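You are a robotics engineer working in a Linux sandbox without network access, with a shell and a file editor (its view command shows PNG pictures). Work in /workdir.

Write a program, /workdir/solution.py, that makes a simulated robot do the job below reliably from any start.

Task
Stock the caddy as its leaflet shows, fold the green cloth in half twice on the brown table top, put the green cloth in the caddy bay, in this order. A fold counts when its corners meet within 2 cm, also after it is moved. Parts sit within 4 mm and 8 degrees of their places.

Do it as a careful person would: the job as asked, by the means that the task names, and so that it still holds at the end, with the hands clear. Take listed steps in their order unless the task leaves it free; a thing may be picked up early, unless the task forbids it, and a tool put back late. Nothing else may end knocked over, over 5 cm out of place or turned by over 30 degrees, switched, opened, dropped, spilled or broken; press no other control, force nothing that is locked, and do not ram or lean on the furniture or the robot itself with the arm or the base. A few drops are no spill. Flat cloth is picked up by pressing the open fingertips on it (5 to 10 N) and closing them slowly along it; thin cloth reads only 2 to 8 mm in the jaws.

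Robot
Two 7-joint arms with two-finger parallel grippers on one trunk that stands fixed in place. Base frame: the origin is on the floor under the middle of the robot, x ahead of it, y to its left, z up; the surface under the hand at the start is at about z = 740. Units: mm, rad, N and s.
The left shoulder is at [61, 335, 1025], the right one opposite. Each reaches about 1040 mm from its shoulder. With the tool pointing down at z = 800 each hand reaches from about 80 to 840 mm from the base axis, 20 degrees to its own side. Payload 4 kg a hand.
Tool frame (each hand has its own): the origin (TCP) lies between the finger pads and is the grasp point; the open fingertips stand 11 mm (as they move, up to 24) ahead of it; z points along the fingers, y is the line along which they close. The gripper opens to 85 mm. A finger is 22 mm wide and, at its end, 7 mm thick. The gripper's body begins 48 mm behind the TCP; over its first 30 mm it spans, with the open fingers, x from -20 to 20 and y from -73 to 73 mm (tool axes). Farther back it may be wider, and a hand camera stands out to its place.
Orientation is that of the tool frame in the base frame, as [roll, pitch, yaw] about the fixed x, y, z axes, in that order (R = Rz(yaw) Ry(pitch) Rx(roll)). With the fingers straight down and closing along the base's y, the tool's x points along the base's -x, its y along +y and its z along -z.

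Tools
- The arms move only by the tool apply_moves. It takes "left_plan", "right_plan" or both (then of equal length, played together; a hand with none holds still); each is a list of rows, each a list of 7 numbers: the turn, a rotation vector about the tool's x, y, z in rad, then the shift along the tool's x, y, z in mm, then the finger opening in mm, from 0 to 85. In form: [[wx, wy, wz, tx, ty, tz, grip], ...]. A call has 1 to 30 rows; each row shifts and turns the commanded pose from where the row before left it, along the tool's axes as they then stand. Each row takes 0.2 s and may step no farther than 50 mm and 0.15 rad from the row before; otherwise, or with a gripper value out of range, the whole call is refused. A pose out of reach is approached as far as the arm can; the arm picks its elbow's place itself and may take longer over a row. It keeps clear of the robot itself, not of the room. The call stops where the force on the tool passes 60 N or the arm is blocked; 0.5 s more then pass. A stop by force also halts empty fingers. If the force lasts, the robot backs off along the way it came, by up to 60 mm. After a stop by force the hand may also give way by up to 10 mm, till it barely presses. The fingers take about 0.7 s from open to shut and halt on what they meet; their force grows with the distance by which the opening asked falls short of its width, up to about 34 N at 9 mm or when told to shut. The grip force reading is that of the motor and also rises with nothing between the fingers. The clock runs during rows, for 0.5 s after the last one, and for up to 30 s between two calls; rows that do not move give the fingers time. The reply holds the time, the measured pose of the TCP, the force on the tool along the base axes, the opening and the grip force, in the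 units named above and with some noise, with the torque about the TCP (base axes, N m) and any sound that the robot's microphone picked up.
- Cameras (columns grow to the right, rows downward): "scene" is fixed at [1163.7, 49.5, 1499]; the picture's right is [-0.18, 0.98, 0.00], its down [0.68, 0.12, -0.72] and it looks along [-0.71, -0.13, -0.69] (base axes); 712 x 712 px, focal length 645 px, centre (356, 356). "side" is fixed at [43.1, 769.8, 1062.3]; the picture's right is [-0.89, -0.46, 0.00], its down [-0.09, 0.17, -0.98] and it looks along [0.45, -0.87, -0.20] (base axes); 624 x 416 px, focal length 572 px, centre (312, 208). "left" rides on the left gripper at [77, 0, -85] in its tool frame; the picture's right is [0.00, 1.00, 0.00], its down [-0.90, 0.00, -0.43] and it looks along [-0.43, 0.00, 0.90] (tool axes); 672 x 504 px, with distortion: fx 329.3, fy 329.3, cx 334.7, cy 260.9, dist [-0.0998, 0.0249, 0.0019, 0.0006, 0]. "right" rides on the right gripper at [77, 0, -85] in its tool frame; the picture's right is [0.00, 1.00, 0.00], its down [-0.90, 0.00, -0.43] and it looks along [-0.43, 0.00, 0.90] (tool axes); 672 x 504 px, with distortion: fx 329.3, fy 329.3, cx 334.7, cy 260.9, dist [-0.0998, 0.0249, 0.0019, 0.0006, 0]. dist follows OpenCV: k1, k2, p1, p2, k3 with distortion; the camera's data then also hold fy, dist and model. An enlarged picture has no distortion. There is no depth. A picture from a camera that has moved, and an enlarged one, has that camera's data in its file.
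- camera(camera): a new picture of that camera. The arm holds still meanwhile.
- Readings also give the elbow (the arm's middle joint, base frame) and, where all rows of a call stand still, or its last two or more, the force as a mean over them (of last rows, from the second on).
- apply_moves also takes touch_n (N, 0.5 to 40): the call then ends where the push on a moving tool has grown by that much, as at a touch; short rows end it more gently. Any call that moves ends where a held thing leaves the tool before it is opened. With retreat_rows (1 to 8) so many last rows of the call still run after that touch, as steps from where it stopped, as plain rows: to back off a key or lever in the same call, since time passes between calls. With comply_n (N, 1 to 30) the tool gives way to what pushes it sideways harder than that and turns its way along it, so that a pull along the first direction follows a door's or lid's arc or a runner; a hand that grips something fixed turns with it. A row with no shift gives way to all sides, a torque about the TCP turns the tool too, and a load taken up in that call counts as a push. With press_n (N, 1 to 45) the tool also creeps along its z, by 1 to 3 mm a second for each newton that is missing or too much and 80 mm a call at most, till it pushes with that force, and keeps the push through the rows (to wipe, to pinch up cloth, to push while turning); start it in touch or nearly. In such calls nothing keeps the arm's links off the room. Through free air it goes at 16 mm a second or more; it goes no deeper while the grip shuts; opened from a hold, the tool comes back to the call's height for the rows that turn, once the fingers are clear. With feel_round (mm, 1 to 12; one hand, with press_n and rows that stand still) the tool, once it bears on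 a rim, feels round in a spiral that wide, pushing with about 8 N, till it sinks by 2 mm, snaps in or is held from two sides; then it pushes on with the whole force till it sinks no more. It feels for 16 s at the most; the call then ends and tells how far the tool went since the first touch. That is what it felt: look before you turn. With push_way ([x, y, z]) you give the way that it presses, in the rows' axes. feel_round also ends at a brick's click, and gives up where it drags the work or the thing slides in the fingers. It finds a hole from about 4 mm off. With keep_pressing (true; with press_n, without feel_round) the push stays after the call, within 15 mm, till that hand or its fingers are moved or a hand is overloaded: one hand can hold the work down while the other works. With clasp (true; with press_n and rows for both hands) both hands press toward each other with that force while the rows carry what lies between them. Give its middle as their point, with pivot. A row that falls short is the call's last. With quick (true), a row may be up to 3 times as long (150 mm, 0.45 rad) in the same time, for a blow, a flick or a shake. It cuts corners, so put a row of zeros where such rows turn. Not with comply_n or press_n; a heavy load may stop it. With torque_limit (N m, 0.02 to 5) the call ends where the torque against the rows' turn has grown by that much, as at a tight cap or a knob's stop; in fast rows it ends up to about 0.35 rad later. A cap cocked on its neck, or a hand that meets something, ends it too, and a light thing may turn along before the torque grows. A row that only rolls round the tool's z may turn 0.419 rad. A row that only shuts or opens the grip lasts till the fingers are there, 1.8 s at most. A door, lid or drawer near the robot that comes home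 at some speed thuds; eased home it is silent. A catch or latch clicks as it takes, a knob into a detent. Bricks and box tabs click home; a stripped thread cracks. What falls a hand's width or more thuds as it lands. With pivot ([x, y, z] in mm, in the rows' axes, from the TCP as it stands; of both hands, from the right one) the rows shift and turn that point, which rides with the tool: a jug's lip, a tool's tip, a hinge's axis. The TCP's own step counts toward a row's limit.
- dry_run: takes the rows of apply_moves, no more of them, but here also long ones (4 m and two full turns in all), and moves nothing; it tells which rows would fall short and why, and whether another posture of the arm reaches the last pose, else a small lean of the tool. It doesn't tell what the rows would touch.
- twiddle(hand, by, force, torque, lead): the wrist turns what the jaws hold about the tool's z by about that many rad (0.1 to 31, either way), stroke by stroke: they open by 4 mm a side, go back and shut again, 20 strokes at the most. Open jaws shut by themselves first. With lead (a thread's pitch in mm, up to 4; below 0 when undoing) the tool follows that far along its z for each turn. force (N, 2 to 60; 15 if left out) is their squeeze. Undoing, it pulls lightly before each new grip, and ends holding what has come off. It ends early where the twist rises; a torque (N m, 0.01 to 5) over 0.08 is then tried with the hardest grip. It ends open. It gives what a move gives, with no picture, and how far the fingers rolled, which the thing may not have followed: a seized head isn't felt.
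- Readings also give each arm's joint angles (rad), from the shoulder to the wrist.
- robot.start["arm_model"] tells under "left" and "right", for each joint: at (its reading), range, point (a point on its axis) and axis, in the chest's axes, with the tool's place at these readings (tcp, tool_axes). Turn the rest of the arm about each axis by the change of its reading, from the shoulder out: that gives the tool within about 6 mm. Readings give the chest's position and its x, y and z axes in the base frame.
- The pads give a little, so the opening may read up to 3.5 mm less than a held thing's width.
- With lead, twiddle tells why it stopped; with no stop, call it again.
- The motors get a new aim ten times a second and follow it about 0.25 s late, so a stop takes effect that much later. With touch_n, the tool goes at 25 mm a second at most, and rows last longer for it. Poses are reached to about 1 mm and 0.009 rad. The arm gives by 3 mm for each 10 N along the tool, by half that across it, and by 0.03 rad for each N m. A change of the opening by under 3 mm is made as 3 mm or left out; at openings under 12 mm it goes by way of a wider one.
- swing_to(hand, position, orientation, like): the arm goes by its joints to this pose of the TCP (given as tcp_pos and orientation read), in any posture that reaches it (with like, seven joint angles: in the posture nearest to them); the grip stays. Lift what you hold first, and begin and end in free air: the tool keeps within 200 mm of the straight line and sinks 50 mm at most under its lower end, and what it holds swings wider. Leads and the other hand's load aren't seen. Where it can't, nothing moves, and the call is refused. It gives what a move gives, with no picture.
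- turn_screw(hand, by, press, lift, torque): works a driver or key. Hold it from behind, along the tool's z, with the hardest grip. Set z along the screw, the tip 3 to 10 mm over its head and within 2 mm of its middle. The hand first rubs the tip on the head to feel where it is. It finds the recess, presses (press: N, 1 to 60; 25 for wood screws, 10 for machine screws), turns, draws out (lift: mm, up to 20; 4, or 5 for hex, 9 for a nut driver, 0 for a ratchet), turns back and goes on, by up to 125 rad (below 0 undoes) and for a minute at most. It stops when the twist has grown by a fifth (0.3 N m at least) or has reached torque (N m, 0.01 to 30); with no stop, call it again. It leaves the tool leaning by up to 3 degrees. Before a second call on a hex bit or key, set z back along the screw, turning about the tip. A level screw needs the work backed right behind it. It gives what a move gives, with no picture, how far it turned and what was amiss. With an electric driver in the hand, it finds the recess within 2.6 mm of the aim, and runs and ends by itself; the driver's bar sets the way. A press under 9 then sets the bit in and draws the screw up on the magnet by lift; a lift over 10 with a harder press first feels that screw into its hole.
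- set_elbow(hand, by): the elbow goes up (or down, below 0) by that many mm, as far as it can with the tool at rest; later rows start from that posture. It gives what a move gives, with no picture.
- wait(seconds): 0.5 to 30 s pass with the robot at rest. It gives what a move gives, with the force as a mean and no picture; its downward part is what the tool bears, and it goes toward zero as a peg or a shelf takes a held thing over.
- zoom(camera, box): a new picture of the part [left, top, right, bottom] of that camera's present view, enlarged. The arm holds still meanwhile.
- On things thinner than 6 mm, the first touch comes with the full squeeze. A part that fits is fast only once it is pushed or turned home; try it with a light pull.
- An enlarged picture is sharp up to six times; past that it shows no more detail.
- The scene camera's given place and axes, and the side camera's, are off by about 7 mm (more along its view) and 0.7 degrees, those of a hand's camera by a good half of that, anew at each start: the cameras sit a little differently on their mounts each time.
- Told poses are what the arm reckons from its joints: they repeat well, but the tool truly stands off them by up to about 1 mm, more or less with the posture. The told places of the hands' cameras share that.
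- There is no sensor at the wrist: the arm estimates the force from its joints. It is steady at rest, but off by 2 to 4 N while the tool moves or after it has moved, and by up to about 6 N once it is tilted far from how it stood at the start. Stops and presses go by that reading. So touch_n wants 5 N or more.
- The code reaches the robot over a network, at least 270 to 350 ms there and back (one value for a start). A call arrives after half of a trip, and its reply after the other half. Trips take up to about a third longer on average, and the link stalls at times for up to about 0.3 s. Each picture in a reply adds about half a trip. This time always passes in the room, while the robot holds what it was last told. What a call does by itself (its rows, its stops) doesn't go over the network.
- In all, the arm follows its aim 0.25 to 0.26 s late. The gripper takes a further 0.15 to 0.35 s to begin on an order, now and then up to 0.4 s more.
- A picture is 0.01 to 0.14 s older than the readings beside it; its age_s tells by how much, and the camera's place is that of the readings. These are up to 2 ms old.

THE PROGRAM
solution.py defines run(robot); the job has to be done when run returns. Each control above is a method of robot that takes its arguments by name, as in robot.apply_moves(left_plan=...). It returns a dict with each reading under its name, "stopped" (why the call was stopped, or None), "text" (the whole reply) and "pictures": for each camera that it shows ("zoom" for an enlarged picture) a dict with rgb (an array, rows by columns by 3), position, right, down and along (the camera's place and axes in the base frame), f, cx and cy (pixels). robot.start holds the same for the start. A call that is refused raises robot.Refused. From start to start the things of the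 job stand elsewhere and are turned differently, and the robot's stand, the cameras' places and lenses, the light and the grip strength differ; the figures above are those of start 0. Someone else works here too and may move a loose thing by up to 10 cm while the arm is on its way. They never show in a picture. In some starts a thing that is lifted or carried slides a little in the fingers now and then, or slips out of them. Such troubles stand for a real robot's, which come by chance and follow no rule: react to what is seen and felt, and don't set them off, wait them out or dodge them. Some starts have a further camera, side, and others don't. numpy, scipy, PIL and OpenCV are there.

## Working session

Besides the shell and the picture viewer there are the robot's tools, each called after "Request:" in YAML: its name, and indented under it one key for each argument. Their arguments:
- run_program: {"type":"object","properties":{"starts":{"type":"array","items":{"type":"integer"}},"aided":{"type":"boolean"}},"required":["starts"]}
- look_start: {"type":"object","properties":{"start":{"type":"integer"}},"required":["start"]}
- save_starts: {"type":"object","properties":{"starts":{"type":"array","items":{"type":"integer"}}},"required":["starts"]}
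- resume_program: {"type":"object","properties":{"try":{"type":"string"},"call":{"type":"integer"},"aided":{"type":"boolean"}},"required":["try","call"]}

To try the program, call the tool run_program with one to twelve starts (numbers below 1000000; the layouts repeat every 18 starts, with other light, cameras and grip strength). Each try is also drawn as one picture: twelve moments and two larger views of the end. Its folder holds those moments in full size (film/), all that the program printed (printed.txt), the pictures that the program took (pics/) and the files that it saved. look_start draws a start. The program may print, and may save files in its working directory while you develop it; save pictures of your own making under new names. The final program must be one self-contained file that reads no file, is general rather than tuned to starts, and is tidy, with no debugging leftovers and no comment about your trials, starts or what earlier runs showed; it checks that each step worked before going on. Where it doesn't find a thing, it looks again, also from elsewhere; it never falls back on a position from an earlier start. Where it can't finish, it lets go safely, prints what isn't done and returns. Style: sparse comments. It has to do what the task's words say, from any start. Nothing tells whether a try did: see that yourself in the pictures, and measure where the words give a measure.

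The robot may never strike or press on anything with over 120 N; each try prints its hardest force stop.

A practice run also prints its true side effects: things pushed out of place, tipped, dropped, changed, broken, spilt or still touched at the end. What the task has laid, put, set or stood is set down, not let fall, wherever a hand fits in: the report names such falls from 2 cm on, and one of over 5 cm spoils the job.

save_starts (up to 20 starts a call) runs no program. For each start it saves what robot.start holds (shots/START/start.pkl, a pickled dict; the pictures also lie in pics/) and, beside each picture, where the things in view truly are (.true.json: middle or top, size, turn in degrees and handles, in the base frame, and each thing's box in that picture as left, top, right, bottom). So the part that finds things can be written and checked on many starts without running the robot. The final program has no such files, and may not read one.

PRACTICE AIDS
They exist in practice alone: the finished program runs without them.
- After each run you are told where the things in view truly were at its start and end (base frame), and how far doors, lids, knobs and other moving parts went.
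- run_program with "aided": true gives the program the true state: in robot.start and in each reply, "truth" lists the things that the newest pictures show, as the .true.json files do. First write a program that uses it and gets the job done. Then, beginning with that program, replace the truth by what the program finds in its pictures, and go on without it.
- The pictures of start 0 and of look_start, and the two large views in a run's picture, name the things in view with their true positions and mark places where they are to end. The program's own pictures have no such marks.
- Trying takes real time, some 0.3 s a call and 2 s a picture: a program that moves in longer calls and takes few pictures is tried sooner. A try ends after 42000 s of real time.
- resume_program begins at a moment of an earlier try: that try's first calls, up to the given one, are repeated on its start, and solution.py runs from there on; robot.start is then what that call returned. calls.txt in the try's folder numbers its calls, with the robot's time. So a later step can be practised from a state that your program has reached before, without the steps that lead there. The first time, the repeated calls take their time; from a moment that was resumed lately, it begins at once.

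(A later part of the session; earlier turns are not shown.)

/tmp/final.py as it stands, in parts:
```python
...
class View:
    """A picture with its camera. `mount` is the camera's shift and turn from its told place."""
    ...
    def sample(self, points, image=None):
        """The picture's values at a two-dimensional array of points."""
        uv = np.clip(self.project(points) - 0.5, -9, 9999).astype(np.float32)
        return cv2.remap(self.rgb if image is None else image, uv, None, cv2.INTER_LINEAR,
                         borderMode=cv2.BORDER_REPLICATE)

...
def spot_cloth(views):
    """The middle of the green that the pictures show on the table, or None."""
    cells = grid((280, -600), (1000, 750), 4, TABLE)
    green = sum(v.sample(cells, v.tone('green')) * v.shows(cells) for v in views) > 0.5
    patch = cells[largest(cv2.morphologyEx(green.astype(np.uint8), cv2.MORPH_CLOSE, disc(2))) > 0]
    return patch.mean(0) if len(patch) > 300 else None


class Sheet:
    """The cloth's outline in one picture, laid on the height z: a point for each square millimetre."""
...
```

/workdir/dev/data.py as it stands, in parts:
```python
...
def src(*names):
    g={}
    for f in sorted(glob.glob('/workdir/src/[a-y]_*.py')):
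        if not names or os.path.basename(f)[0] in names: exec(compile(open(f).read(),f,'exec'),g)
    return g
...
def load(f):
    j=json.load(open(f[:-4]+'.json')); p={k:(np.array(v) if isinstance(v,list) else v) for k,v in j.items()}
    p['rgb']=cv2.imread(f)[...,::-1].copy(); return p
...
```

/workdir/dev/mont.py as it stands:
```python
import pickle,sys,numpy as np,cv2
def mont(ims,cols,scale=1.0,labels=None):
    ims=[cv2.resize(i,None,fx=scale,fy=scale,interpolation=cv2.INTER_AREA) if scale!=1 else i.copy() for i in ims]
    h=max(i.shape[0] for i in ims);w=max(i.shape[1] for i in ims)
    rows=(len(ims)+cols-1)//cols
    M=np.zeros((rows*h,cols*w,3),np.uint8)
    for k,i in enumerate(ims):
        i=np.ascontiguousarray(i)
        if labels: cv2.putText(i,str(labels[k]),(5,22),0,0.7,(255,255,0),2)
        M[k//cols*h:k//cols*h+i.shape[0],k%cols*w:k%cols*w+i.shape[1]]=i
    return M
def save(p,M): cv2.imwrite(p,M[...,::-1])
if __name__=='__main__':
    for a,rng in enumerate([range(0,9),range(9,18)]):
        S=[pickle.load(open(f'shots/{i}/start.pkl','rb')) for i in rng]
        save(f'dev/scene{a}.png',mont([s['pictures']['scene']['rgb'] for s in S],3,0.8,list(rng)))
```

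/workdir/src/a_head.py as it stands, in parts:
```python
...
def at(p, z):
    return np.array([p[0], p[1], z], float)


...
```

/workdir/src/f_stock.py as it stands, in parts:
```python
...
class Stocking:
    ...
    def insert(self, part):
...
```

View /workdir/runs/032_start312/pics/154_left.png

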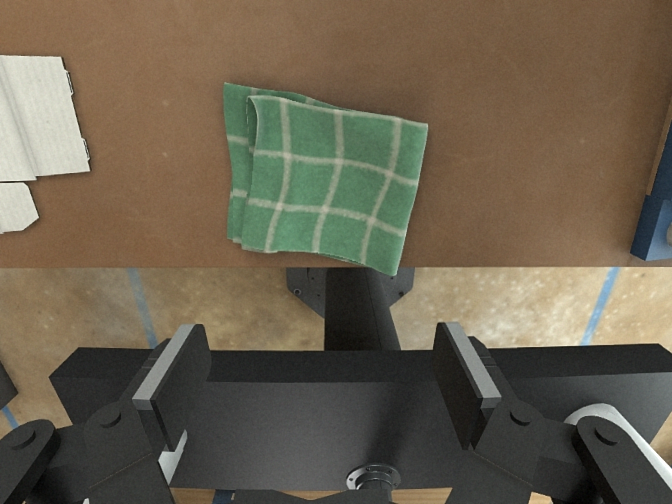

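```bash
cd /workdir && ls -lt dev/*.py | head -14; cat dev/build.sh dev/final.sh; for f in t44 t43 t42; do echo "--- $f"; cat dev/$f.py; done; cat dev/data.py | head -60
```

```text
-rw-r--r-- 1 agent agent   537 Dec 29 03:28 dev/sheet.py
-rw-r--r-- 1 agent agent 74131 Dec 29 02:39 dev/final_032.py
-rw-r--r-- 1 agent agent  5046 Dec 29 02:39 dev/t29.py
-rw-r--r-- 1 agent agent  2829 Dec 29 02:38 dev/t44.py
-rw-r--r-- 1 agent agent  2885 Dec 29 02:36 dev/t43.py
-rw-r--r-- 1 agent agent  1316 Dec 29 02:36 dev/t42.py
-rw-r--r-- 1 agent agent   261 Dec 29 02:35 dev/t41.py
-rw-r--r-- 1 agent agent  1778 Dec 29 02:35 dev/lint.py
-rw-r--r-- 1 agent agent  1092 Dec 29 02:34 dev/t40.py
-rw-r--r-- 1 agent agent   334 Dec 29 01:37 dev/x11.py
-rw-r--r-- 1 agent agent  2905 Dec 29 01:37 dev/shim.py
-rw-r--r-- 1 agent agent 17035 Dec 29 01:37 dev/g_fold_030.py
-rw-r--r-- 1 agent agent   254 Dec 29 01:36 dev/t39.py
-rw-r--r-- 1 agent agent  2912 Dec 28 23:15 dev/x10.py
#!/bin/bash
# build.sh exp.py : dev build
cd /workdir; cat src/[a-y]_*.py dev/shim.py "$@" > solution.py; python3 -m pyflakes solution.py 2>/dev/null | head; python3 -c "compile(open('solution.py').read(),'s','exec')"
#!/bin/bash
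cd /workdir; cat src/[a-y]_*.py | grep -v '#dev$' | sed 's/except Mishap as mishap:/except Mishap:/' > ${1:-solution.py}; python3 -m pyflakes ${1:-solution.py}; python3 -c "compile(open('${1:-solution.py}').read(),'s','exec')"; wc -l ${1:-solution.py}
--- t44
import sys,re; sys.path.insert(0,'dev')
from data import *
from multiprocessing import Pool
g=src(); g['note']=lambda *a:None; globals().update(g)
class Whole(Part):
    def rims(s,foot,axis,mark=None):
        return Part.rims(s,foot,axis,mark) if mark else np.r_[Part.rims(s,foot,axis),Part.rims(s,foot,axis,BODY)]
BODY=(float(sys.argv[1]),float(sys.argv[2]),40)
def solve(view,part,foot,axis,grasp,across,mode):
    def fit(sunk,tipped):
        def placing(x):
            turn=np.eye(3)
            return grasp+turn@(foot-grasp)-(sunk+x[0])*Z+x[1]*np.cross(across,Z),turn@axis
        return fit_part(view,part,placing,np.array([4,3,0.05]),(3,2,1.5))
    now=fit(0,0)
    for tips in ([0],):
        if now[2]<0.7:
            best=max((fit(sunk,tipped) for sunk in range(0,21,3) for tipped in tips),key=lambda f:f[2]-np.linalg.norm(f[0]-foot)/200)
            now=best if best[2]>now[2]+0.15 else now
    return (*now[:2],now[2]) if now[2]>0.7 and np.linalg.norm(now[0]-foot)>2 else (foot,axis,now[2])
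def job(r):
    K=kept(r[5:]); L=open(r+'/log.txt').read().split('\n'); out=[]
    for i,l in enumerate(L):
        if not l.startswith('grip stain'): continue
        m=re.match(r'   measure.*stain  pic (\d+) err \[(.*?)\] tilt 0 ',L[i+1])
        h=[re.match(r'   held stain  pic (\d+)',x) for x in L[i+2:i+5]]; h=[x for x in h if x]
        if not m or not h: continue
        k0,k1=K[int(m[1])],K[int(h[0][1])]
        v0=View(k0['pic'],k0['mount'],k0['width']); v1=View(k1['pic'],k1['mount'],k1['width'])
        err=np.array(m[2].split(),float); foot0=np.array(k0['truth']['stain bottle']['centre'])-33*Z+err
        eye,axes=v1.pose(); foot=eye+axes@v0.local(foot0); axis=axes@(Z@v0.pose()[1]); grasp=k1['pos']; across=k1['axes'][:,1]
        t=k1['truth']['stain bottle']; true=np.array(t['centre'])-33*Z+k1['axes']@(err@k0['axes'])
        row=[]
        for cls in (Part,Whole):
            part=leaflet_parts()[2]; part.__class__=cls
            for up,tip in ((0,0),(3,0),(6,0),(10,0),(16,0)):
                T=rotation(tip*across); f=solve(v1,part,grasp+T@(foot-grasp)+up*Z,T@axis,grasp,across,0)
                d=(f[0]-true)@k1['axes']; row.append([d[0],d[2],57*(f[1]@k1['axes'][:,0]-Z@k1['axes'][:,0]),f[2]])
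        out.append((r[5:],t['tilt'],np.array(row)))
    return out
if __name__=='__main__':
    R=sorted(glob.glob('runs/025_*')+glob.glob('runs/03[01]_*'))
    A=sum(Pool(8).map(job,R),[]); np.set_printoptions(precision=1,linewidth=250)
    for r,t,a in A:
        bad=(abs(a[:,0])>3)|(abs(a[:,2])>4)|(abs(a[:,1])>4)
        if bad.any(): print(r,t,*[f'{k}:{a[k]}' for k in np.nonzero(bad)[0]])
    B=np.array([a for _,_,a in A]); print(len(B)); print(np.c_[np.median(B,0),np.percentile(abs(B[...,:3]),90,0),B[...,3].min(0)*100,((abs(B[...,0])>3)|(abs(B[...,2])>4)|(abs(B[...,1])>4)).sum(0)])
--- t43
import sys,re; sys.path.insert(0,'dev')
from data import *
from multiprocessing import Pool
g=src(); g['note']=lambda *a:None; globals().update(g)
class Whole(Part):
    def rims(s,foot,axis,mark=None):
        return Part.rims(s,foot,axis,mark) if mark else np.r_[Part.rims(s,foot,axis),Part.rims(s,foot,axis,BODY)]
BODY=(float(sys.argv[1]),float(sys.argv[2]),40)
def solve(view,part,foot,axis,grasp,across,mode):
    def fit(sunk,tipped):
        def placing(x):
            turn=rotation((tipped+x[2])*across)
            return grasp+turn@(foot-grasp)-(sunk+x[0])*Z+x[1]*np.cross(across,Z),turn@axis
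        return fit_part(view,part,placing,np.array([4,3,0.05]),(3,2,1.5))
    now=fit(0,0)
    for tips in ([0],np.arange(-3,4)*0.1):
        if now[2]<0.7:
            best=max((fit(sunk,tipped) for sunk in range(0,21,3) for tipped in tips),key=lambda f:f[2]-np.linalg.norm(f[0]-foot)/200)
            now=best if best[2]>now[2]+0.15 else now
    return (*now[:2],now[2]) if now[2]>0.7 and np.linalg.norm(now[0]-foot)>2 else (foot,axis,now[2])
def job(r):
    K=kept(r[5:]); L=open(r+'/log.txt').read().split('\n'); out=[]
    for i,l in enumerate(L):
        if not l.startswith('grip stain'): continue
        m=re.match(r'   measure.*stain  pic (\d+) err \[(.*?)\] tilt 0 ',L[i+1])
        h=[re.match(r'   held stain  pic (\d+)',x) for x in L[i+2:i+5]]; h=[x for x in h if x]
        if not m or not h: continue
        k0,k1=K[int(m[1])],K[int(h[0][1])]
        v0=View(k0['pic'],k0['mount'],k0['width']); v1=View(k1['pic'],k1['mount'],k1['width'])
        err=np.array(m[2].split(),float); foot0=np.array(k0['truth']['stain bottle']['centre'])-33*Z+err
        eye,axes=v1.pose(); foot=eye+axes@v0.local(foot0); axis=axes@(Z@v0.pose()[1]); grasp=k1['pos']; across=k1['axes'][:,1]
        t=k1['truth']['stain bottle']; true=np.array(t['centre'])-33*Z+k1['axes']@(err@k0['axes'])
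        row=[]
        for cls in (Part,Whole):
            part=leaflet_parts()[2]; part.__class__=cls
            for up,tip in ((0,0),(5,0),(12,0),(0,.2),(4,-.2)):
                T=rotation(tip*across); f=solve(v1,part,grasp+T@(foot-grasp)+up*Z,T@axis,grasp,across,0)
                d=(f[0]-true)@k1['axes']; row.append([d[0],d[2],57*(f[1]@k1['axes'][:,0]-Z@k1['axes'][:,0]),f[2]])
        out.append((r[5:],t['tilt'],np.array(row)))
    return out
if __name__=='__main__':
    R=sorted(glob.glob('runs/025_*')+glob.glob('runs/03[01]_*'))
    A=sum(Pool(8).map(job,R),[]); np.set_printoptions(precision=1,linewidth=250)
    for r,t,a in A:
        bad=(abs(a[:,0])>3)|(abs(a[:,2])>4)|(abs(a[:,1])>4)
        if bad[5:].any() or bad[0]: print(r,t,*[f'{k}:{a[k]}' for k in np.nonzero(bad)[0]])
    B=np.array([a for _,_,a in A]); print(len(B)); print(np.c_[np.median(B,0),np.percentile(abs(B[...,:3]),90,0),B[...,3].min(0)*100,((abs(B[...,0])>3)|(abs(B[...,2])>4)|(abs(B[...,1])>4)).sum(0)])
--- t42
import sys; sys.path.insert(0,'dev')
from data import *
g=src(); g['note']=lambda *a:None; globals().update(g)
K=kept('030_start251'); part=leaflet_parts()[2]
k0,k1=K[15],K[16]
v0=View(k0['pic'],k0['mount'],k0['width']); v1=View(k1['pic'],k1['mount'],k1['width'])
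c=np.array(k0['truth']['stain bottle']['centre']); c1=np.array(k1['truth']['stain bottle']['centre'])
print('true in tool',(c-k0['pos'])@k0['axes'],(c1-k1['pos'])@k1['axes'])
foot0=c-33*Z+[0,-2.4,0]
eye,axes=v1.pose(); foot=eye+axes@v0.local(foot0); axis=axes@(Z@v0.pose()[1]); grasp=k1['pos']; across=k1['axes'][:,1]
def fit(sunk,tipped):
    def placing(x):
        turn=rotation((tipped+x[2])*across)
        return grasp+turn@(foot-grasp)-(sunk+x[0])*Z+x[1]*np.cross(across,Z),turn@axis
    return fit_part(v1,part,placing,np.array([4,3,0.05]),(3,2,1.5))
ims=[]
for s,t in [(0,0),(3,0),(6,0),(9,0),(0,.3),(0,-.3),(3,-.3),(3,.3)]:
    f=fit(s,t); print(s,t,(f[0]-foot)@k1['axes'],f[1]@k1['axes'],f[2])
    im=cv2.resize(k1['pic']['rgb'],None,fx=3,fy=3,interpolation=cv2.INTER_CUBIC)
    cv2.polylines(im,[(v1.hull(part.rims(f[0],f[1]))*3).astype(np.int32)],True,(255,0,0),1)
    cv2.polylines(im,[(v1.hull(part.rims(f[0],f[1],(14.5,0,42)))*3).astype(np.int32)],True,(0,255,0),1)
    ims.append(im[720:1320,850:1170])
save('dev/a.png',mont(ims,4,1))
import json,glob,pickle,numpy as np,cv2,sys,os
np.set_printoptions(precision=2,suppress=True,linewidth=200)
sys.path.insert(0,'/workdir/dev')
from mont import mont,save
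def src(*names):
    g={}
    for f in sorted(glob.glob('/workdir/src/[a-y]_*.py')):
        if not names or os.path.basename(f)[0] in names: exec(compile(open(f).read(),f,'exec'),g)
    return g
def truth(i):
    T={}
    for f in sorted(glob.glob(f'/workdir/shots/{i}/pics/*.true.json')):
        for t in json.load(open(f))['things']: T[t['name']]=t
    return T
def start(i): return pickle.load(open(f'/workdir/shots/{i}/start.pkl','rb'))
def load(f):
    j=json.load(open(f[:-4]+'.json')); p={k:(np.array(v) if isinstance(v,list) else v) for k,v in j.items()}
    p['rgb']=cv2.imread(f)[...,::-1].copy(); return p
def kept(run):
    K=pickle.load(open(f'/workdir/runs/{run}/kept.pkl','rb'))
    F=[f for f in sorted(glob.glob(f'/workdir/runs/{run}/pics/*.png')) if '/000_' not in f and (f.endswith('left.png') or f.endswith('right.png'))]
    for k,f in zip(K,F): k['pic']['rgb']=cv2.imread(f)[...,::-1].copy(); k['file']=f
    return K[:len(F)]
```

```bash
cd /workdir && sed -n '/def note_edge/,/def survey/p' src/g_fold.py; cat src/h_main.py; diff src/g_fold.py dev/g_fold_030.py; cat runs/032_start312/pics/154_left.json; cat runs/030_start*/printed.txt | head -40
```

```text
    def note_edge(self, point, normal):
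        self.away, self.left, self.turn = normal, np.cross(Z, normal), angle_of(normal)
        corners = [self.stocking.caddy.point(*np.multiply(Caddy.HALF, s), 0) for s in product((-1, 1), repeat=2)]
        self.origin = at(point, 0) + self.left * max((corner - point) @ self.left for corner in corners)

    def find(self, height):
        """Brings the left camera over the cloth and gives its picture."""
        arm = self.rig.left
        places = [at((600, y), TABLE) for y in (150, 400, -100)]
        if self.place is None:
            self.place = spot_cloth(self.rig.fixed_views())
        if arm.grip < 85:
            arm.go(dict(grip=85))
        for _ in range(6):
            place = places[0] if self.place is None else self.place
            view = arm.look_at(place, self.turn + np.pi, height)
            self.place = spot_cloth([view])
            if self.place is None:
                places.append(places.pop(0))
            elif dist(self.place, place) < 45:
                return view
        raise Failed('the cloth was not found')

    def survey(self):


def run(robot):
    rig = Rig(robot)
    stocking = Stocking(rig)
    folding = Folding(rig, stocking)
    steps = {'find the caddy': stocking.survey,
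             **{f'seat the {part.name}': partial(stocking.stock, part) for part in stocking.parts},
             'fold the cloth once': folding.first_fold, 'fold it again': folding.second_fold,
             'lay it in the bay': folding.stow}
    for number, step in enumerate(steps.values()):
        note('STEP', list(steps)[number], 't', rig.reading['time_s'], 'wall', round(time.time() - T0))  #dev
        try:
            step()
        except Exception as failure:
            import traceback; note('ERR', repr(failure), traceback.format_exc()); rig.fixed_views()  #dev
            print(f'Stopped, because {failure}. Not done: {", ".join(list(steps)[number:])}.')
            break
    try:
        rig.withdraw()
    except Failed as failure:
        print(f'The hands could not be parked, because {failure}.')
102,125d101
<     def slide(self, start, turn, end, end_turn, layers):
<         """Presses the left hand's open fingertips on the cloth and slides it over the table."""
<         arm = self.rig.left
<         arm.fly(at(start, 830), turn + np.pi, grip=85)
<         arm.go(dict(tip=at(start, 760)), dict(tip=at(start, TABLE + layers + 0.5)), step=20)
<         self.rig.play({arm: [[0] * 6 + [85]] * 3}, press_n=5)
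<         note('  slide', end - start, 'z', arm.position[2], arm.read('contact_force'))  #dev
<         arm.go(dict(to=at(end, arm.position[2]), yaw=end_turn + np.pi), step=6, turn=0.03, rest=2, press_n=5)
<         note('  slid', arm.position - end, arm.read('contact_force'))  #dev
<         self.rig.play({arm: [[0, 0, 0, 0, 0, -8, 85]]})
<         arm.go(dict(by=60 * Z), step=20)
< 
<     def bring_near(self):
<         """Draws the flat cloth toward the robot if it lies far out, which also pulls out rucks. Gives the survey."""
<         sheet, corners = self.survey()
<         spot = (2 * corners[0] + corners[3]) / 3 + 35 * self.away
<         room = self.own(spot)[0] - 60
<         if room < 25 or self.rig.right.reaches(at(corners[:2].mean(0) + 40 * self.left, 800), -np.pi / 2):
<             return sheet, corners
<         self.slide(spot, self.turn, spot - room * self.away, self.turn, 1)
<         gaps(self.rig, 'drawn')  #dev
<         self.place = self.place - room * self.away
<         return self.survey()
< 
129c105
<         sheet, corners = self.bring_near()
---
>         sheet, corners = self.survey()
136,137c112
<         out = next((out for out in np.arange(0, 0.6, 0.1)
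<                     if right.reaches(at(grips[right], 800), -np.pi / 2, -out * across)
---
>         out = next((out for out in np.arange(0, 0.6, 0.1) if right.reaches(at(grips[right], 800), -np.pi / 2, -out * across)
152,153c127,128
<         return {arm: [dict(tip=at(crease - short * inward + s * (half - 11 * outs[arm]) * along, z),
<                            yaw=turn - np.pi / 2, lean=0.25 * inward - outs[arm] * along) for short, z in path]
---
>         return {arm: [dict(tip=at(crease - short * inward + s * (half - 11 * outs[arm]) * along, z), yaw=turn - np.pi / 2,
>                            lean=0.25 * inward - outs[arm] * along) for short, z in path]
172c147,148
<         This is measured `inset` from its left end (below 0: from its right). Gives the outline, corners and point."""
---
>         That is measured `inset` from its left end or, if below 0, from its right. Gives the outline, corners and point."""
>         arm = self.rig.left
185c161,169
<             self.slide(point + lever, turn, point + shift + rotation(-askew * Z) @ lever, turn - askew, layers)
---
>             arm.fly(at(point + lever, 830), turn + np.pi, grip=85)
>             arm.go(dict(tip=at(point + lever, 760)), dict(tip=at(point + lever, TABLE + layers + 0.5)), step=20)
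>             self.rig.play({arm: [[0] * 6 + [85]] * 3}, press_n=5)
>             note('  slide', shift, 'z', arm.position[2], arm.read('contact_force'))  #dev
>             end = at(point + shift + rotation(-askew * Z) @ lever, arm.position[2])
>             arm.go(dict(to=end, yaw=turn - askew + np.pi), step=6, turn=0.03, rest=2, press_n=5)
>             note('  slid', arm.position - end, arm.read('contact_force'))  #dev
>             self.rig.play({arm: [[0, 0, 0, 0, 0, -8, 85]]})
>             arm.go(dict(by=60 * Z), step=20)
191c175
<         """The right hand scoops up the edge that stands out here and shuts on it. Gives the fingertips' place."""
---
>         """The right hand scoops up the edge that stands out at this point and shuts on it. Gives the fingertips' place."""
222,223c206
<         crease = sheet.edge(corners[0] + 60 * across + 20 * inward, inward)
<         held = sheet.edge(crease - 20 * inward + 100 * across, -across) + inset * across
---
>         held = sheet.edge(sheet.edge(corners[0] + 60 * across + 20 * inward, inward) - VAR['far'] * inward + 100 * across, -across) + inset * across
234,236c217,218
<         arc = ((0.05, 27, -0.05, 0.25), (0.225, 82, 0, 0.9), (0.425, 118, 0, 1.5), (0.575, 118, 0.24, 2),
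<                (0.8, 75, 0.48, 2.6), (0.96, 27, 0.6, 3), (1, 14, 0.6, np.pi))
<         for share, z, lean, roll in arc:
---
>         for share, z, lean, roll in ((0.05, 27, -0.05, 0.25), (0.225, 82, 0, 0.9), (0.425, 118, 0, 1.5), (0.575, 118, 0.24, 2),
>                                      (0.8, 75, 0.48, 2.6), (0.96, 27, 0.6, 3), (1, 14, 0.6, np.pi)):
238,239c220
<             shifts = [share * ((2 * (middle - p) @ across + extra) * across + 5 * inward)
<                       for p, extra in ((held, 15), (tip, -5))]
---
>             shifts = [share * ((2 * (middle - p) @ across + extra) * across + 5 * inward) for p, extra in ((held, VAR['extra']), (tip, -5))]
258,259c239
<         right.go(dict(by=60 * Z),
<                  *[dict(tip=up, axes=edgewise(turn, 1.35 - 0.17 * k, 0, 0.7 * k)) for k in (3, 2, 1, 0)])
---
>         right.go(dict(by=60 * Z), *[dict(tip=up, axes=edgewise(turn, 1.35 - 0.17 * k, 0, 0.7 * k)) for k in (3, 2, 1, 0)])
276,277c256
<         arm, length = self.rig.right, 127
<         rig = self.rig  #dev
---
>         rig, arm, length = self.rig, self.rig.right, 127
301,303c280,281
<         path = ((-122, 215, 0.1, 0.3), (-122, 160, 0.1, 0.3), (-90, 125, 0.25, 0.5), (-50, 95, 0.45, 0.7),
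<                 (0, 63, 0.55, 0.9), (45, 32, 0.55, 1), (length - 88, 14, 0.55, 1))
<         arm.go(*[over_bay(*p) for p in path], step=15)
---
>         arm.go(*[over_bay(*p) for p in ((-122, 215, 0.1, 0.3), (-122, 160, 0.1, 0.3), (-90, 125, 0.25, 0.5), (-50, 95, 0.45, 0.7),
>                                         (0, 63, 0.55, 0.9), (45, 32, 0.55, 1), (length - 88, 14, 0.55, 1))], step=15)
{"position": [485.7, 72.4, 1061.4], "right": [0.0105, -1.0, 0.0016], "down": [-0.9051, -0.0088, 0.4251], "along": [-0.4251, -0.0059, -0.9052], "f": 329.3, "cx": 334.7, "cy": 260.9, "fy": 329.3, "dist": [-0.0998, 0.0249, 0.0019, 0.0006, 0], "model": "radial", "age_s": 0.056}
```

```bash
cd /workdir && cat dev/shim.py; for f in x9 x10 x11 t40 t41 t39 t38; do echo "--- $f"; cat dev/$f.py; done; ls runs/030_start250; grep -n -i -A3 "gaps\|fold" runs/030_start250/log.txt | head -40
```

```text
# ---- dev shim
import builtins, time, pickle
np.set_printoptions(precision=1, suppress=True, linewidth=200)
LOG = open('log.txt', 'w'); T0 = time.time(); KEPT = []; _TR = {}
def note(*a): builtins.print(*a, file=LOG, flush=True)
def TRUTH(rig):
    for t in rig.reading.get('truth') or []: _TR[t['name']] = t
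    return _TR
def keep(arm, picture):
    KEPT.append(dict(hand=arm.name, pic={k: v for k, v in picture.items() if k != 'rgb'}, mount=arm.mount.copy(), width=arm.width,
                     pos=arm.position, axes=arm.axes, time=arm.rig.reading['time_s'], truth={k: v for k, v in TRUTH(arm.rig).items() if 'mailer' not in k}))
    pickle.dump(KEPT, open('kept.pkl', 'wb'))
def told(rig, part, foot, tag):
    t = TRUTH(rig).get(part.name)
    if t: note('  ', tag, part.name[:6], 'pic', len(KEPT) - 1, 'err', None if foot is None else foot + part.axis * part.height / 2 - t['centre'], 'tilt', t.get('tilt'), 't', rig.reading['time_s'])
LAY={0: [440, 133, 1047], 1: [513, 178, 1006], 2: [452, 84, 1089], 3: [518, 167, 1016], 4: [451, 91, 1085], 5: [507, 197, 997], 6: [376, 18, 991], 7: [498, 218, 982], 8: [450, 91, 1073], 9: [456, 56, 983], 10: [453, 77, 1071], 11: [376, -6, 1084], 12: [534, 100, 1018], 13: [375, 29, 1032], 14: [512, 181, 1012], 15: [432, 159, 1090], 16: [453, 82, 1039], 17: [376, 10, 1022]}
def layout(robot):
    p=np.array(robot.start['left_tcp_pos']); return min(LAY,key=lambda k:np.linalg.norm(p-LAY[k]))
def true_corners(rig): return np.array(TRUTH(rig)['green cloth']['own_corners'])
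def gaps(rig, tag):
    if 'green cloth' not in TRUTH(rig): return note(tag, 't', rig.reading['time_s'])
    C = true_corners(rig); t = TRUTH(rig)['green cloth']
    note(tag, C.astype(int).tolist(), np.array([np.linalg.norm(C[i]-C[j]) for i, j in [(0,1),(3,2),(0,3),(1,2),(0,2),(1,3)]]).round().astype(int), t['top_z'], t['lies_open'], 't', rig.reading['time_s'], 'wall', round(time.time()-T0))
def peek(rig, P, half=170, cam='scene'):
    pic = rig.robot.start['pictures'].get(cam)
    if pic is None: return
    v = View(pic); u = v.project(P); k = half * v.focal[0] / v.local(P)[2]; H, W = pic['rgb'].shape[:2]
    box = [int(max(0, u[0]-k)), int(max(0, u[1]-k)), int(min(W, u[0]+k)), int(min(H, u[1]+k))]
    if box[2] - box[0] > 20 and box[3] - box[1] > 20: rig.robot.zoom(camera=cam, box=box)
CAD = {0:(570,-308),1:(617,-214),2:(559,-338),3:(586,-272),4:(513,-364),5:(610,-221),6:(521,-358),7:(538,-224),8:(556,-333),9:(604,-321),10:(553,-318),11:(550,-361),12:(587,-319),13:(600,-366),14:(668,-265),15:(571,-253),16:(568,-298),17:(545,-367)}
def layout(rig): return min(CAD, key=lambda k: dist(CAD[k], TRUTH(rig)['blue caddy']['centre']))
def AIDED(rig): return 'green cloth' in TRUTH(rig)
def nadir(arm, p, yaw, tag):
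    if not np.isfinite(p).all(): return
    arm.fly(at(p, TABLE + 115) + 77 * heading(yaw), yaw); arm.look(); note(tag, len(KEPT) - 1, p.round(1).tolist())
--- x9
def run(robot):
    rig = Rig(robot); L, R = rig.left, rig.right
    k = layout(rig); rng = np.random.default_rng(k + 100)
    try:
        L.swing(L.home); R.swing(R.home)
        st = Stocking(rig); t = TRUTH(rig)['blue caddy']; st.caddy = Caddy(*t['centre'][:2], np.radians(t['yaw'] + 90))
        J = Folding(rig, st); sheet, corners = J.survey()
        sides = {L: 1, R: -1}
        cells = list(product((38, 45, 52, 60), (6, 10))); rng.shuffle(cells)
        for n, (opening, force) in enumerate(cells + cells[:4]):
            if time.time() - T0 > 3200: break
            C = true_corners(rig); ac = unit(at(C[2:].mean(0) - C[:2].mean(0), 0)); inw = np.cross(ac, Z)
            mids = {L: C[2:].mean(0), R: C[:2].mean(0)}; offs = {a: rng.choice([-8, -4, 0, 4, 8]) for a in sides}
            lens = {L: dist(C[2], C[3]), R: dist(C[0], C[1])}
            grips = {a: mids[a] + (3 + offs[a]) * inw + (-19 if a is L else 44) * ac for a in sides}
            if n == 0:
                for a in sides: a.fly(at(grips[a], 860), angle_of(-ac), grip=opening)
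            rig.go({a: [dict(tip=at(grips[a], z), yaw=angle_of(-ac), grip=opening) for z in (790, 770, 745)] for a in sides})
            rig.play({a: [[0] * 6 + [opening]] * 3 for a in sides}, press_n=force)
            mom = {a: (a.read('moment') @ ac * 1000, a.axes[2, 1] * 1000 * np.sign(a.axes[:, 1] @ inw)) for a in sides}
            J.pinch(sides, opening, force)
            def state():
                C = true_corners(rig)
                return {L: [(C[2:].mean(0) - L.position) @ inw, dist(C[2], C[3])], R: [(C[:2].mean(0) - R.position) @ inw, dist(C[0], C[1])]}
            s1 = state()
            rig.go({a: [dict(by=28 * Z)] for a in sides}, step=25)
            s2 = state(); w = {a: a.width for a in sides}
            L.look(); R.look()
            rig.go({a: [dict(by=-28 * Z)] for a in sides}, step=25)
            rig.play({a: [[0] * 7] * 2 for a in sides}, press_n=7)
            widths = [0, *range(14, opening + 21, 8)]
            rig.play({a: [[0, 0, 0, 0, 0, tip_reach(p) - tip_reach(q) - 0.01, q] for p, q in zip(widths, widths[1:])] + [[0] * 6 + [widths[-1]]] * 2 for a in sides}, press_n=7)
            rig.play({a: [[0, 0, 0, 0, 0, -10, widths[-1]]] for a in sides})
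            rig.go({a: [dict(by=25 * Z)] for a in sides})
            s3 = state()
            for a in sides: note('TRIAL', n, a.name, opening, force, offs[a], *np.round([lens[a], *mom[a], *s1[a], *s2[a], w[a], s3[a][1], TRUTH(rig)['green cloth']['top_z']], 1), round(time.time() - T0))
    except Exception as e:
        import traceback; note('ERR', repr(e), traceback.format_exc()); rig.fixed_views()
--- x10
def restore(robot):
    s = robot.start
    name = min(STATES, key=lambda k: 100 * abs(STATES[k]['time'] - s['time_s']) + dist(STATES[k]['ends'][108], s['left_tcp_pos']))
    S = STATES[name]; s.setdefault('arm_model', S['model'])
    s['pictures'] = {'scene': robot.camera(camera='scene')['pictures']['scene']}
    rig = Rig(robot); L, R = rig.left, rig.right; L.grip = R.grip = 0
    L.mount[:], R.mount[:] = S['mounts']
    st = Stocking(rig); st.caddy = Caddy(*S['caddy'])
    for p in st.parts: p.seated, p.foot = True, st.caddy.point(*p.seat)
    J = Folding(rig, st); J.note_edge(np.array(S['edge']), heading(S['turn'])); J.two_layers = 2.4
    return name, S, rig, J

def run(robot):
    name, S, rig, J = restore(robot); left, right = rig.left, rig.right
    V = {**BASE, **VARS.get(name, {})}; note('VAR', name, V)
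    try:
        corners = np.array(S['corners'])
        across, middle = unit(corners[3] - corners[0]), (corners[0] + corners[3]) / 2
        inward = np.cross(across, Z)
        turn, skew = angle_of(inward), -0.42 if corners[3][1] < 230 else -0.55
        held = np.array(S['ends'][108]) + 41 * across
        tip = right.position + 24 * right.axes[:, 2]
        J.place = corners[3] + 76 * inward - 91 * across
        paths = {left: [], right: []}
        for share, z, lean, roll in V['path']:
            shifts = [share * ((2 * (middle - p) @ across + extra) * across + d * inward) for p, extra, d in ((held, *V['L']), (tip, *V['R']))]
            paths[left].append(dict(tip=at(held + shifts[0], 743 + z), lean=lean * across))
            paths[right].append(dict(tip=at(tip + shifts[1], 745 + 1.12 * z), axes=edgewise(turn, 0.45 + 0.2 * np.sin(roll), skew, roll)))
        def show():
            if V['show']: peek(rig, at(middle + 76 * inward + 60 * across, 780), 170); right.look()
        for a, b in V['legs']:
            rig.go({arm: p[a:b] for arm, p in paths.items()}, step=20); show()
        gaps(rig, 'down')
        left.go(dict(grip=V['open'])); show()
        left.go(*[dict(by=a * across + z * Z) for a, z in V['out']], step=15); show()
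        right.go(dict(grip=16, by=2 * Z), rest=2)
        right.go(dict(by=-38 * right.axes[:, 2]), step=10)
        gaps(rig, 'fold2'); right.look()
        up = J.point(-10, 70 - J.origin[1], 880)
        right.go(dict(by=60 * Z), *[dict(tip=up, axes=edgewise(turn, 1.35 - 0.17 * k, 0, 0.7 * k)) for k in (3, 2, 1, 0)])
        if V['stow']: right.park()
        J.measure(4)
        if V['stow']: J.stow()
    except Exception as e:
        import traceback; note('ERR', repr(e), traceback.format_exc())
    note('wall', time.time() - T0)
BASE = dict(L=(8, 6), R=(0, 6), open=20, out=((35, 15), (10, 100)), show=False, stow=False, legs=((0, 7),),
            path=((0.05, 27, -0.05, 0.25), (0.225, 82, 0, 0.9), (0.425, 118, 0, 1.5), (0.575, 118, 0.24, 2), (0.8, 75, 0.48, 2.6), (0.96, 27, 0.6, 3), (1, 14, 0.6, np.pi)))
--- x11
VAR = {}
_run = run
def run(robot):
    k = layout(Rig(robot)); n = LAYS.index(k) if k != 1 else int(robot.start['pictures']['scene']['position'][0] * 10) % 4
    VAR.update(choose(n)); note('VAR', k, VAR)
    _run(robot)
LAYS = [0, 2, 3, 6, 7, 8, 9, 10, 11]
def choose(n): return dict(extra=(40, 27)[n % 2], out=(12, 5)[n // 2 % 2])
--- t40
import sys,re; sys.path.insert(0,'dev')
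from data import *
g=src(); g['note']=lambda *a:None; globals().update(g)
ims=[];lab=[]
for r in sorted(glob.glob(f'runs/{sys.argv[1]}_*')):
    K=kept(r[5:]); L=open(r+'/log.txt').read()
    var=' '.join(re.findall(r': (-?[\d.]+)',re.search(r'VAR.*',L)[0]))
    for tag,z in (('N2',746),('N3',752)):
        m=re.search(tag+r' (\d+) ',L)
        if not m: ims.append(np.zeros((325,325,3),np.uint8)); lab.append(''); continue
        k=K[int(m[1])]; v=View(k['pic'],k['mount'],85); c=k['truth']['green cloth']; M=np.array(c['centre'])
        a,b=np.meshgrid(np.arange(130,-130,-0.8),np.arange(130,-130,-0.8),indexing='ij')
        ax=(X,Y) if z==746 else (-Y,X)
        im=v.sample(at(M,z)+a[...,None]*ax[0]+b[...,None]*ax[1]).astype(np.uint8).copy()
        for q in c['own_corners']: cv2.circle(im,(int((130-(q-M)@ax[1])/0.8),int((130-(q-M)@ax[0])/0.8)),2,(255,0,0),-1)
        cv2.line(im,(5,315),(30,315),(255,255,0),2)
        cv2.putText(im,r[-3:]+' '+var,(150,318),0,0.6,(255,255,0),2)
        ims.append(im)
save('dev/a.png',mont(ims,6,0.95))
--- t41
import sys; sys.path.insert(0,'dev')
from data import *
K=kept('030_start251')
ims=[cv2.resize(K[i]['pic']['rgb'][200:504,186:486],None,fx=2,fy=2,interpolation=cv2.INTER_CUBIC) for i in (15,16,17,18,19,20)]
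save('dev/a.png',mont(ims,3,0.9,[15,16,17,18,19,20]))
--- t39
import sys; sys.path.insert(0,'dev')
from data import *
r='runs/030_start235/pics/'
ims=[cv2.imread(r+f)[...,::-1] for f in ['074_left.png','085_right.png','101_left.png','107_right.png','113_right.png','118_left.png']]
save('dev/a.png',mont(ims,3,0.9))
--- t38
import sys; sys.path.insert(0,'dev')
from data import *
g=src(); g['note']=lambda *a:None; globals().update(g)
ims=[];lab=[]
for r in sorted(glob.glob(f'runs/{sys.argv[1]}_*')):
    K=kept(r[5:]); T=[l for l in open(r+'/log.txt') if l.startswith('fold2 ')]
    if not T: continue
    t=float(T[0].split(' t ')[1].split()[0])
    ks=[k for k in K if k['hand']=='left' and k['time']>t][:1]+K[-1:]
    for k,z in zip(ks,(746,752)):
        v=View(k['pic'],k['mount'],85); c=k['truth']['green cloth']; M=np.array(c['centre'])
        a,b=np.meshgrid(np.arange(130,-130,-0.8),np.arange(130,-130,-0.8),indexing='ij')
        ax=(X,Y) if z==746 else (-Y,X)
        im=v.sample(at(M,z)+a[...,None]*ax[0]+b[...,None]*ax[1]).astype(np.uint8).copy()
        for q in c['own_corners']: cv2.circle(im,(int((130-(q-M)@ax[1])/0.8),int((130-(q-M)@ax[0])/0.8)),2,(255,0,0),-1)
        cv2.line(im,(5,315),(30,315),(255,255,0),2)
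        ims.append(im); lab.append(r[-3:])
save('dev/a.png',mont(ims,6,0.9,lab))
calls.txt
film
film.png
kept.pkl
log.txt
pics
printed.txt
solution.py
59:STEP fold the cloth once t 125.0 wall 488
60-cloth [ 0.3 -0.5  1.  -1.6  2.  -0.7  1.8  1.2] [ 0.  -1.4 -4.8 -0.   0.2  0.1]
61-  edge 13.2 [381.  168.1 740. ] [57.  0.  0.]
62-plan 0.0 [518.   39.2   0. ]
--
67:fold1 [[351, -135, 739], [358, -129, 736], [413, 232, 741], [410, 225, 743]] [ 10   8 365 365 372 358] 755.0 0.54 t 180.2 wall 1343
68-seen 2 55339 [-26.7  52.3 123.4  41.6 181.4 405.7  30.5 415.4]
69:STEP fold it again t 189.2 wall 1392
70-seen 2 55305 [-26.6  52.5 123.4  41.9 181.5 405.8  30.8 415.3]
71-  overhang 25.0 0.01
72-  unmoved 2642 0.99921197 0.0
--
77:fold2 [[404, 217, 742], [412, 216, 747], [415, 225, 741], [412, 218, 742]] [ 9  8  8 11 14  5] 774.0 0.27 t 232.3 wall 2426
78-seen 4 28179 [ -8.6 228.6 154.8 220.7 183.4 400.7  25.8 405.9]
79-STEP lay it in the bay t 248.7 wall 2502
80-seen 4 28164 [ -8.6 228.8 154.6 220.6 183.4 400.5  25.9 405.7]
```

```bash
cd /workdir && cat > dev/t45.py <<'EOF'
import sys; sys.path.insert(0,'dev')
from data import *
g=src(); g['note']=lambda *a:None; globals().update(g)
ims=[];lab=[]
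for r in sorted(glob.glob('runs/032_*')):
    F=sorted(glob.glob(r+'/pics/*left.png'))
    V=[View(load(f),None,85) for f in F[-7:]]
    S=[]
    for v in V:
        c=spot_cloth([v])
        try: s=Sheet(v,c,744); S.append((v,s))
        except Exception: pass
    two=[(v,s) for v,s in S if 45000<s.area<65000][-1]; four=[(v,s) for v,s in S if 22000<s.area<35000][0]
    M=two[1].centre
    a,b=np.meshgrid(np.arange(120,-120,-0.6),np.arange(215,-10,-0.6),indexing='ij')
    a2,b2=np.meshgrid(np.arange(120,-120,-0.6),np.arange(215,-215,-0.6),indexing='ij')
    im=np.hstack([two[0].sample(at(M,744)+a2[...,None]*X+b2[...,None]*Y),four[0].sample(at(M,746)+a[...,None]*X+b[...,None]*Y)]).astype(np.uint8).copy()
    cv2.line(im,(5,390),(38,390),(255,255,0),2)
    ims.append(im); lab.append(r[-3:])
save('dev/a.png',mont(ims[:6],2,0.85,lab[:6])); save('dev/b.png',mont(ims[6:],2,0.85,lab[6:]))
EOF
python3 dev/t45.py
```

```text
(no output)
```

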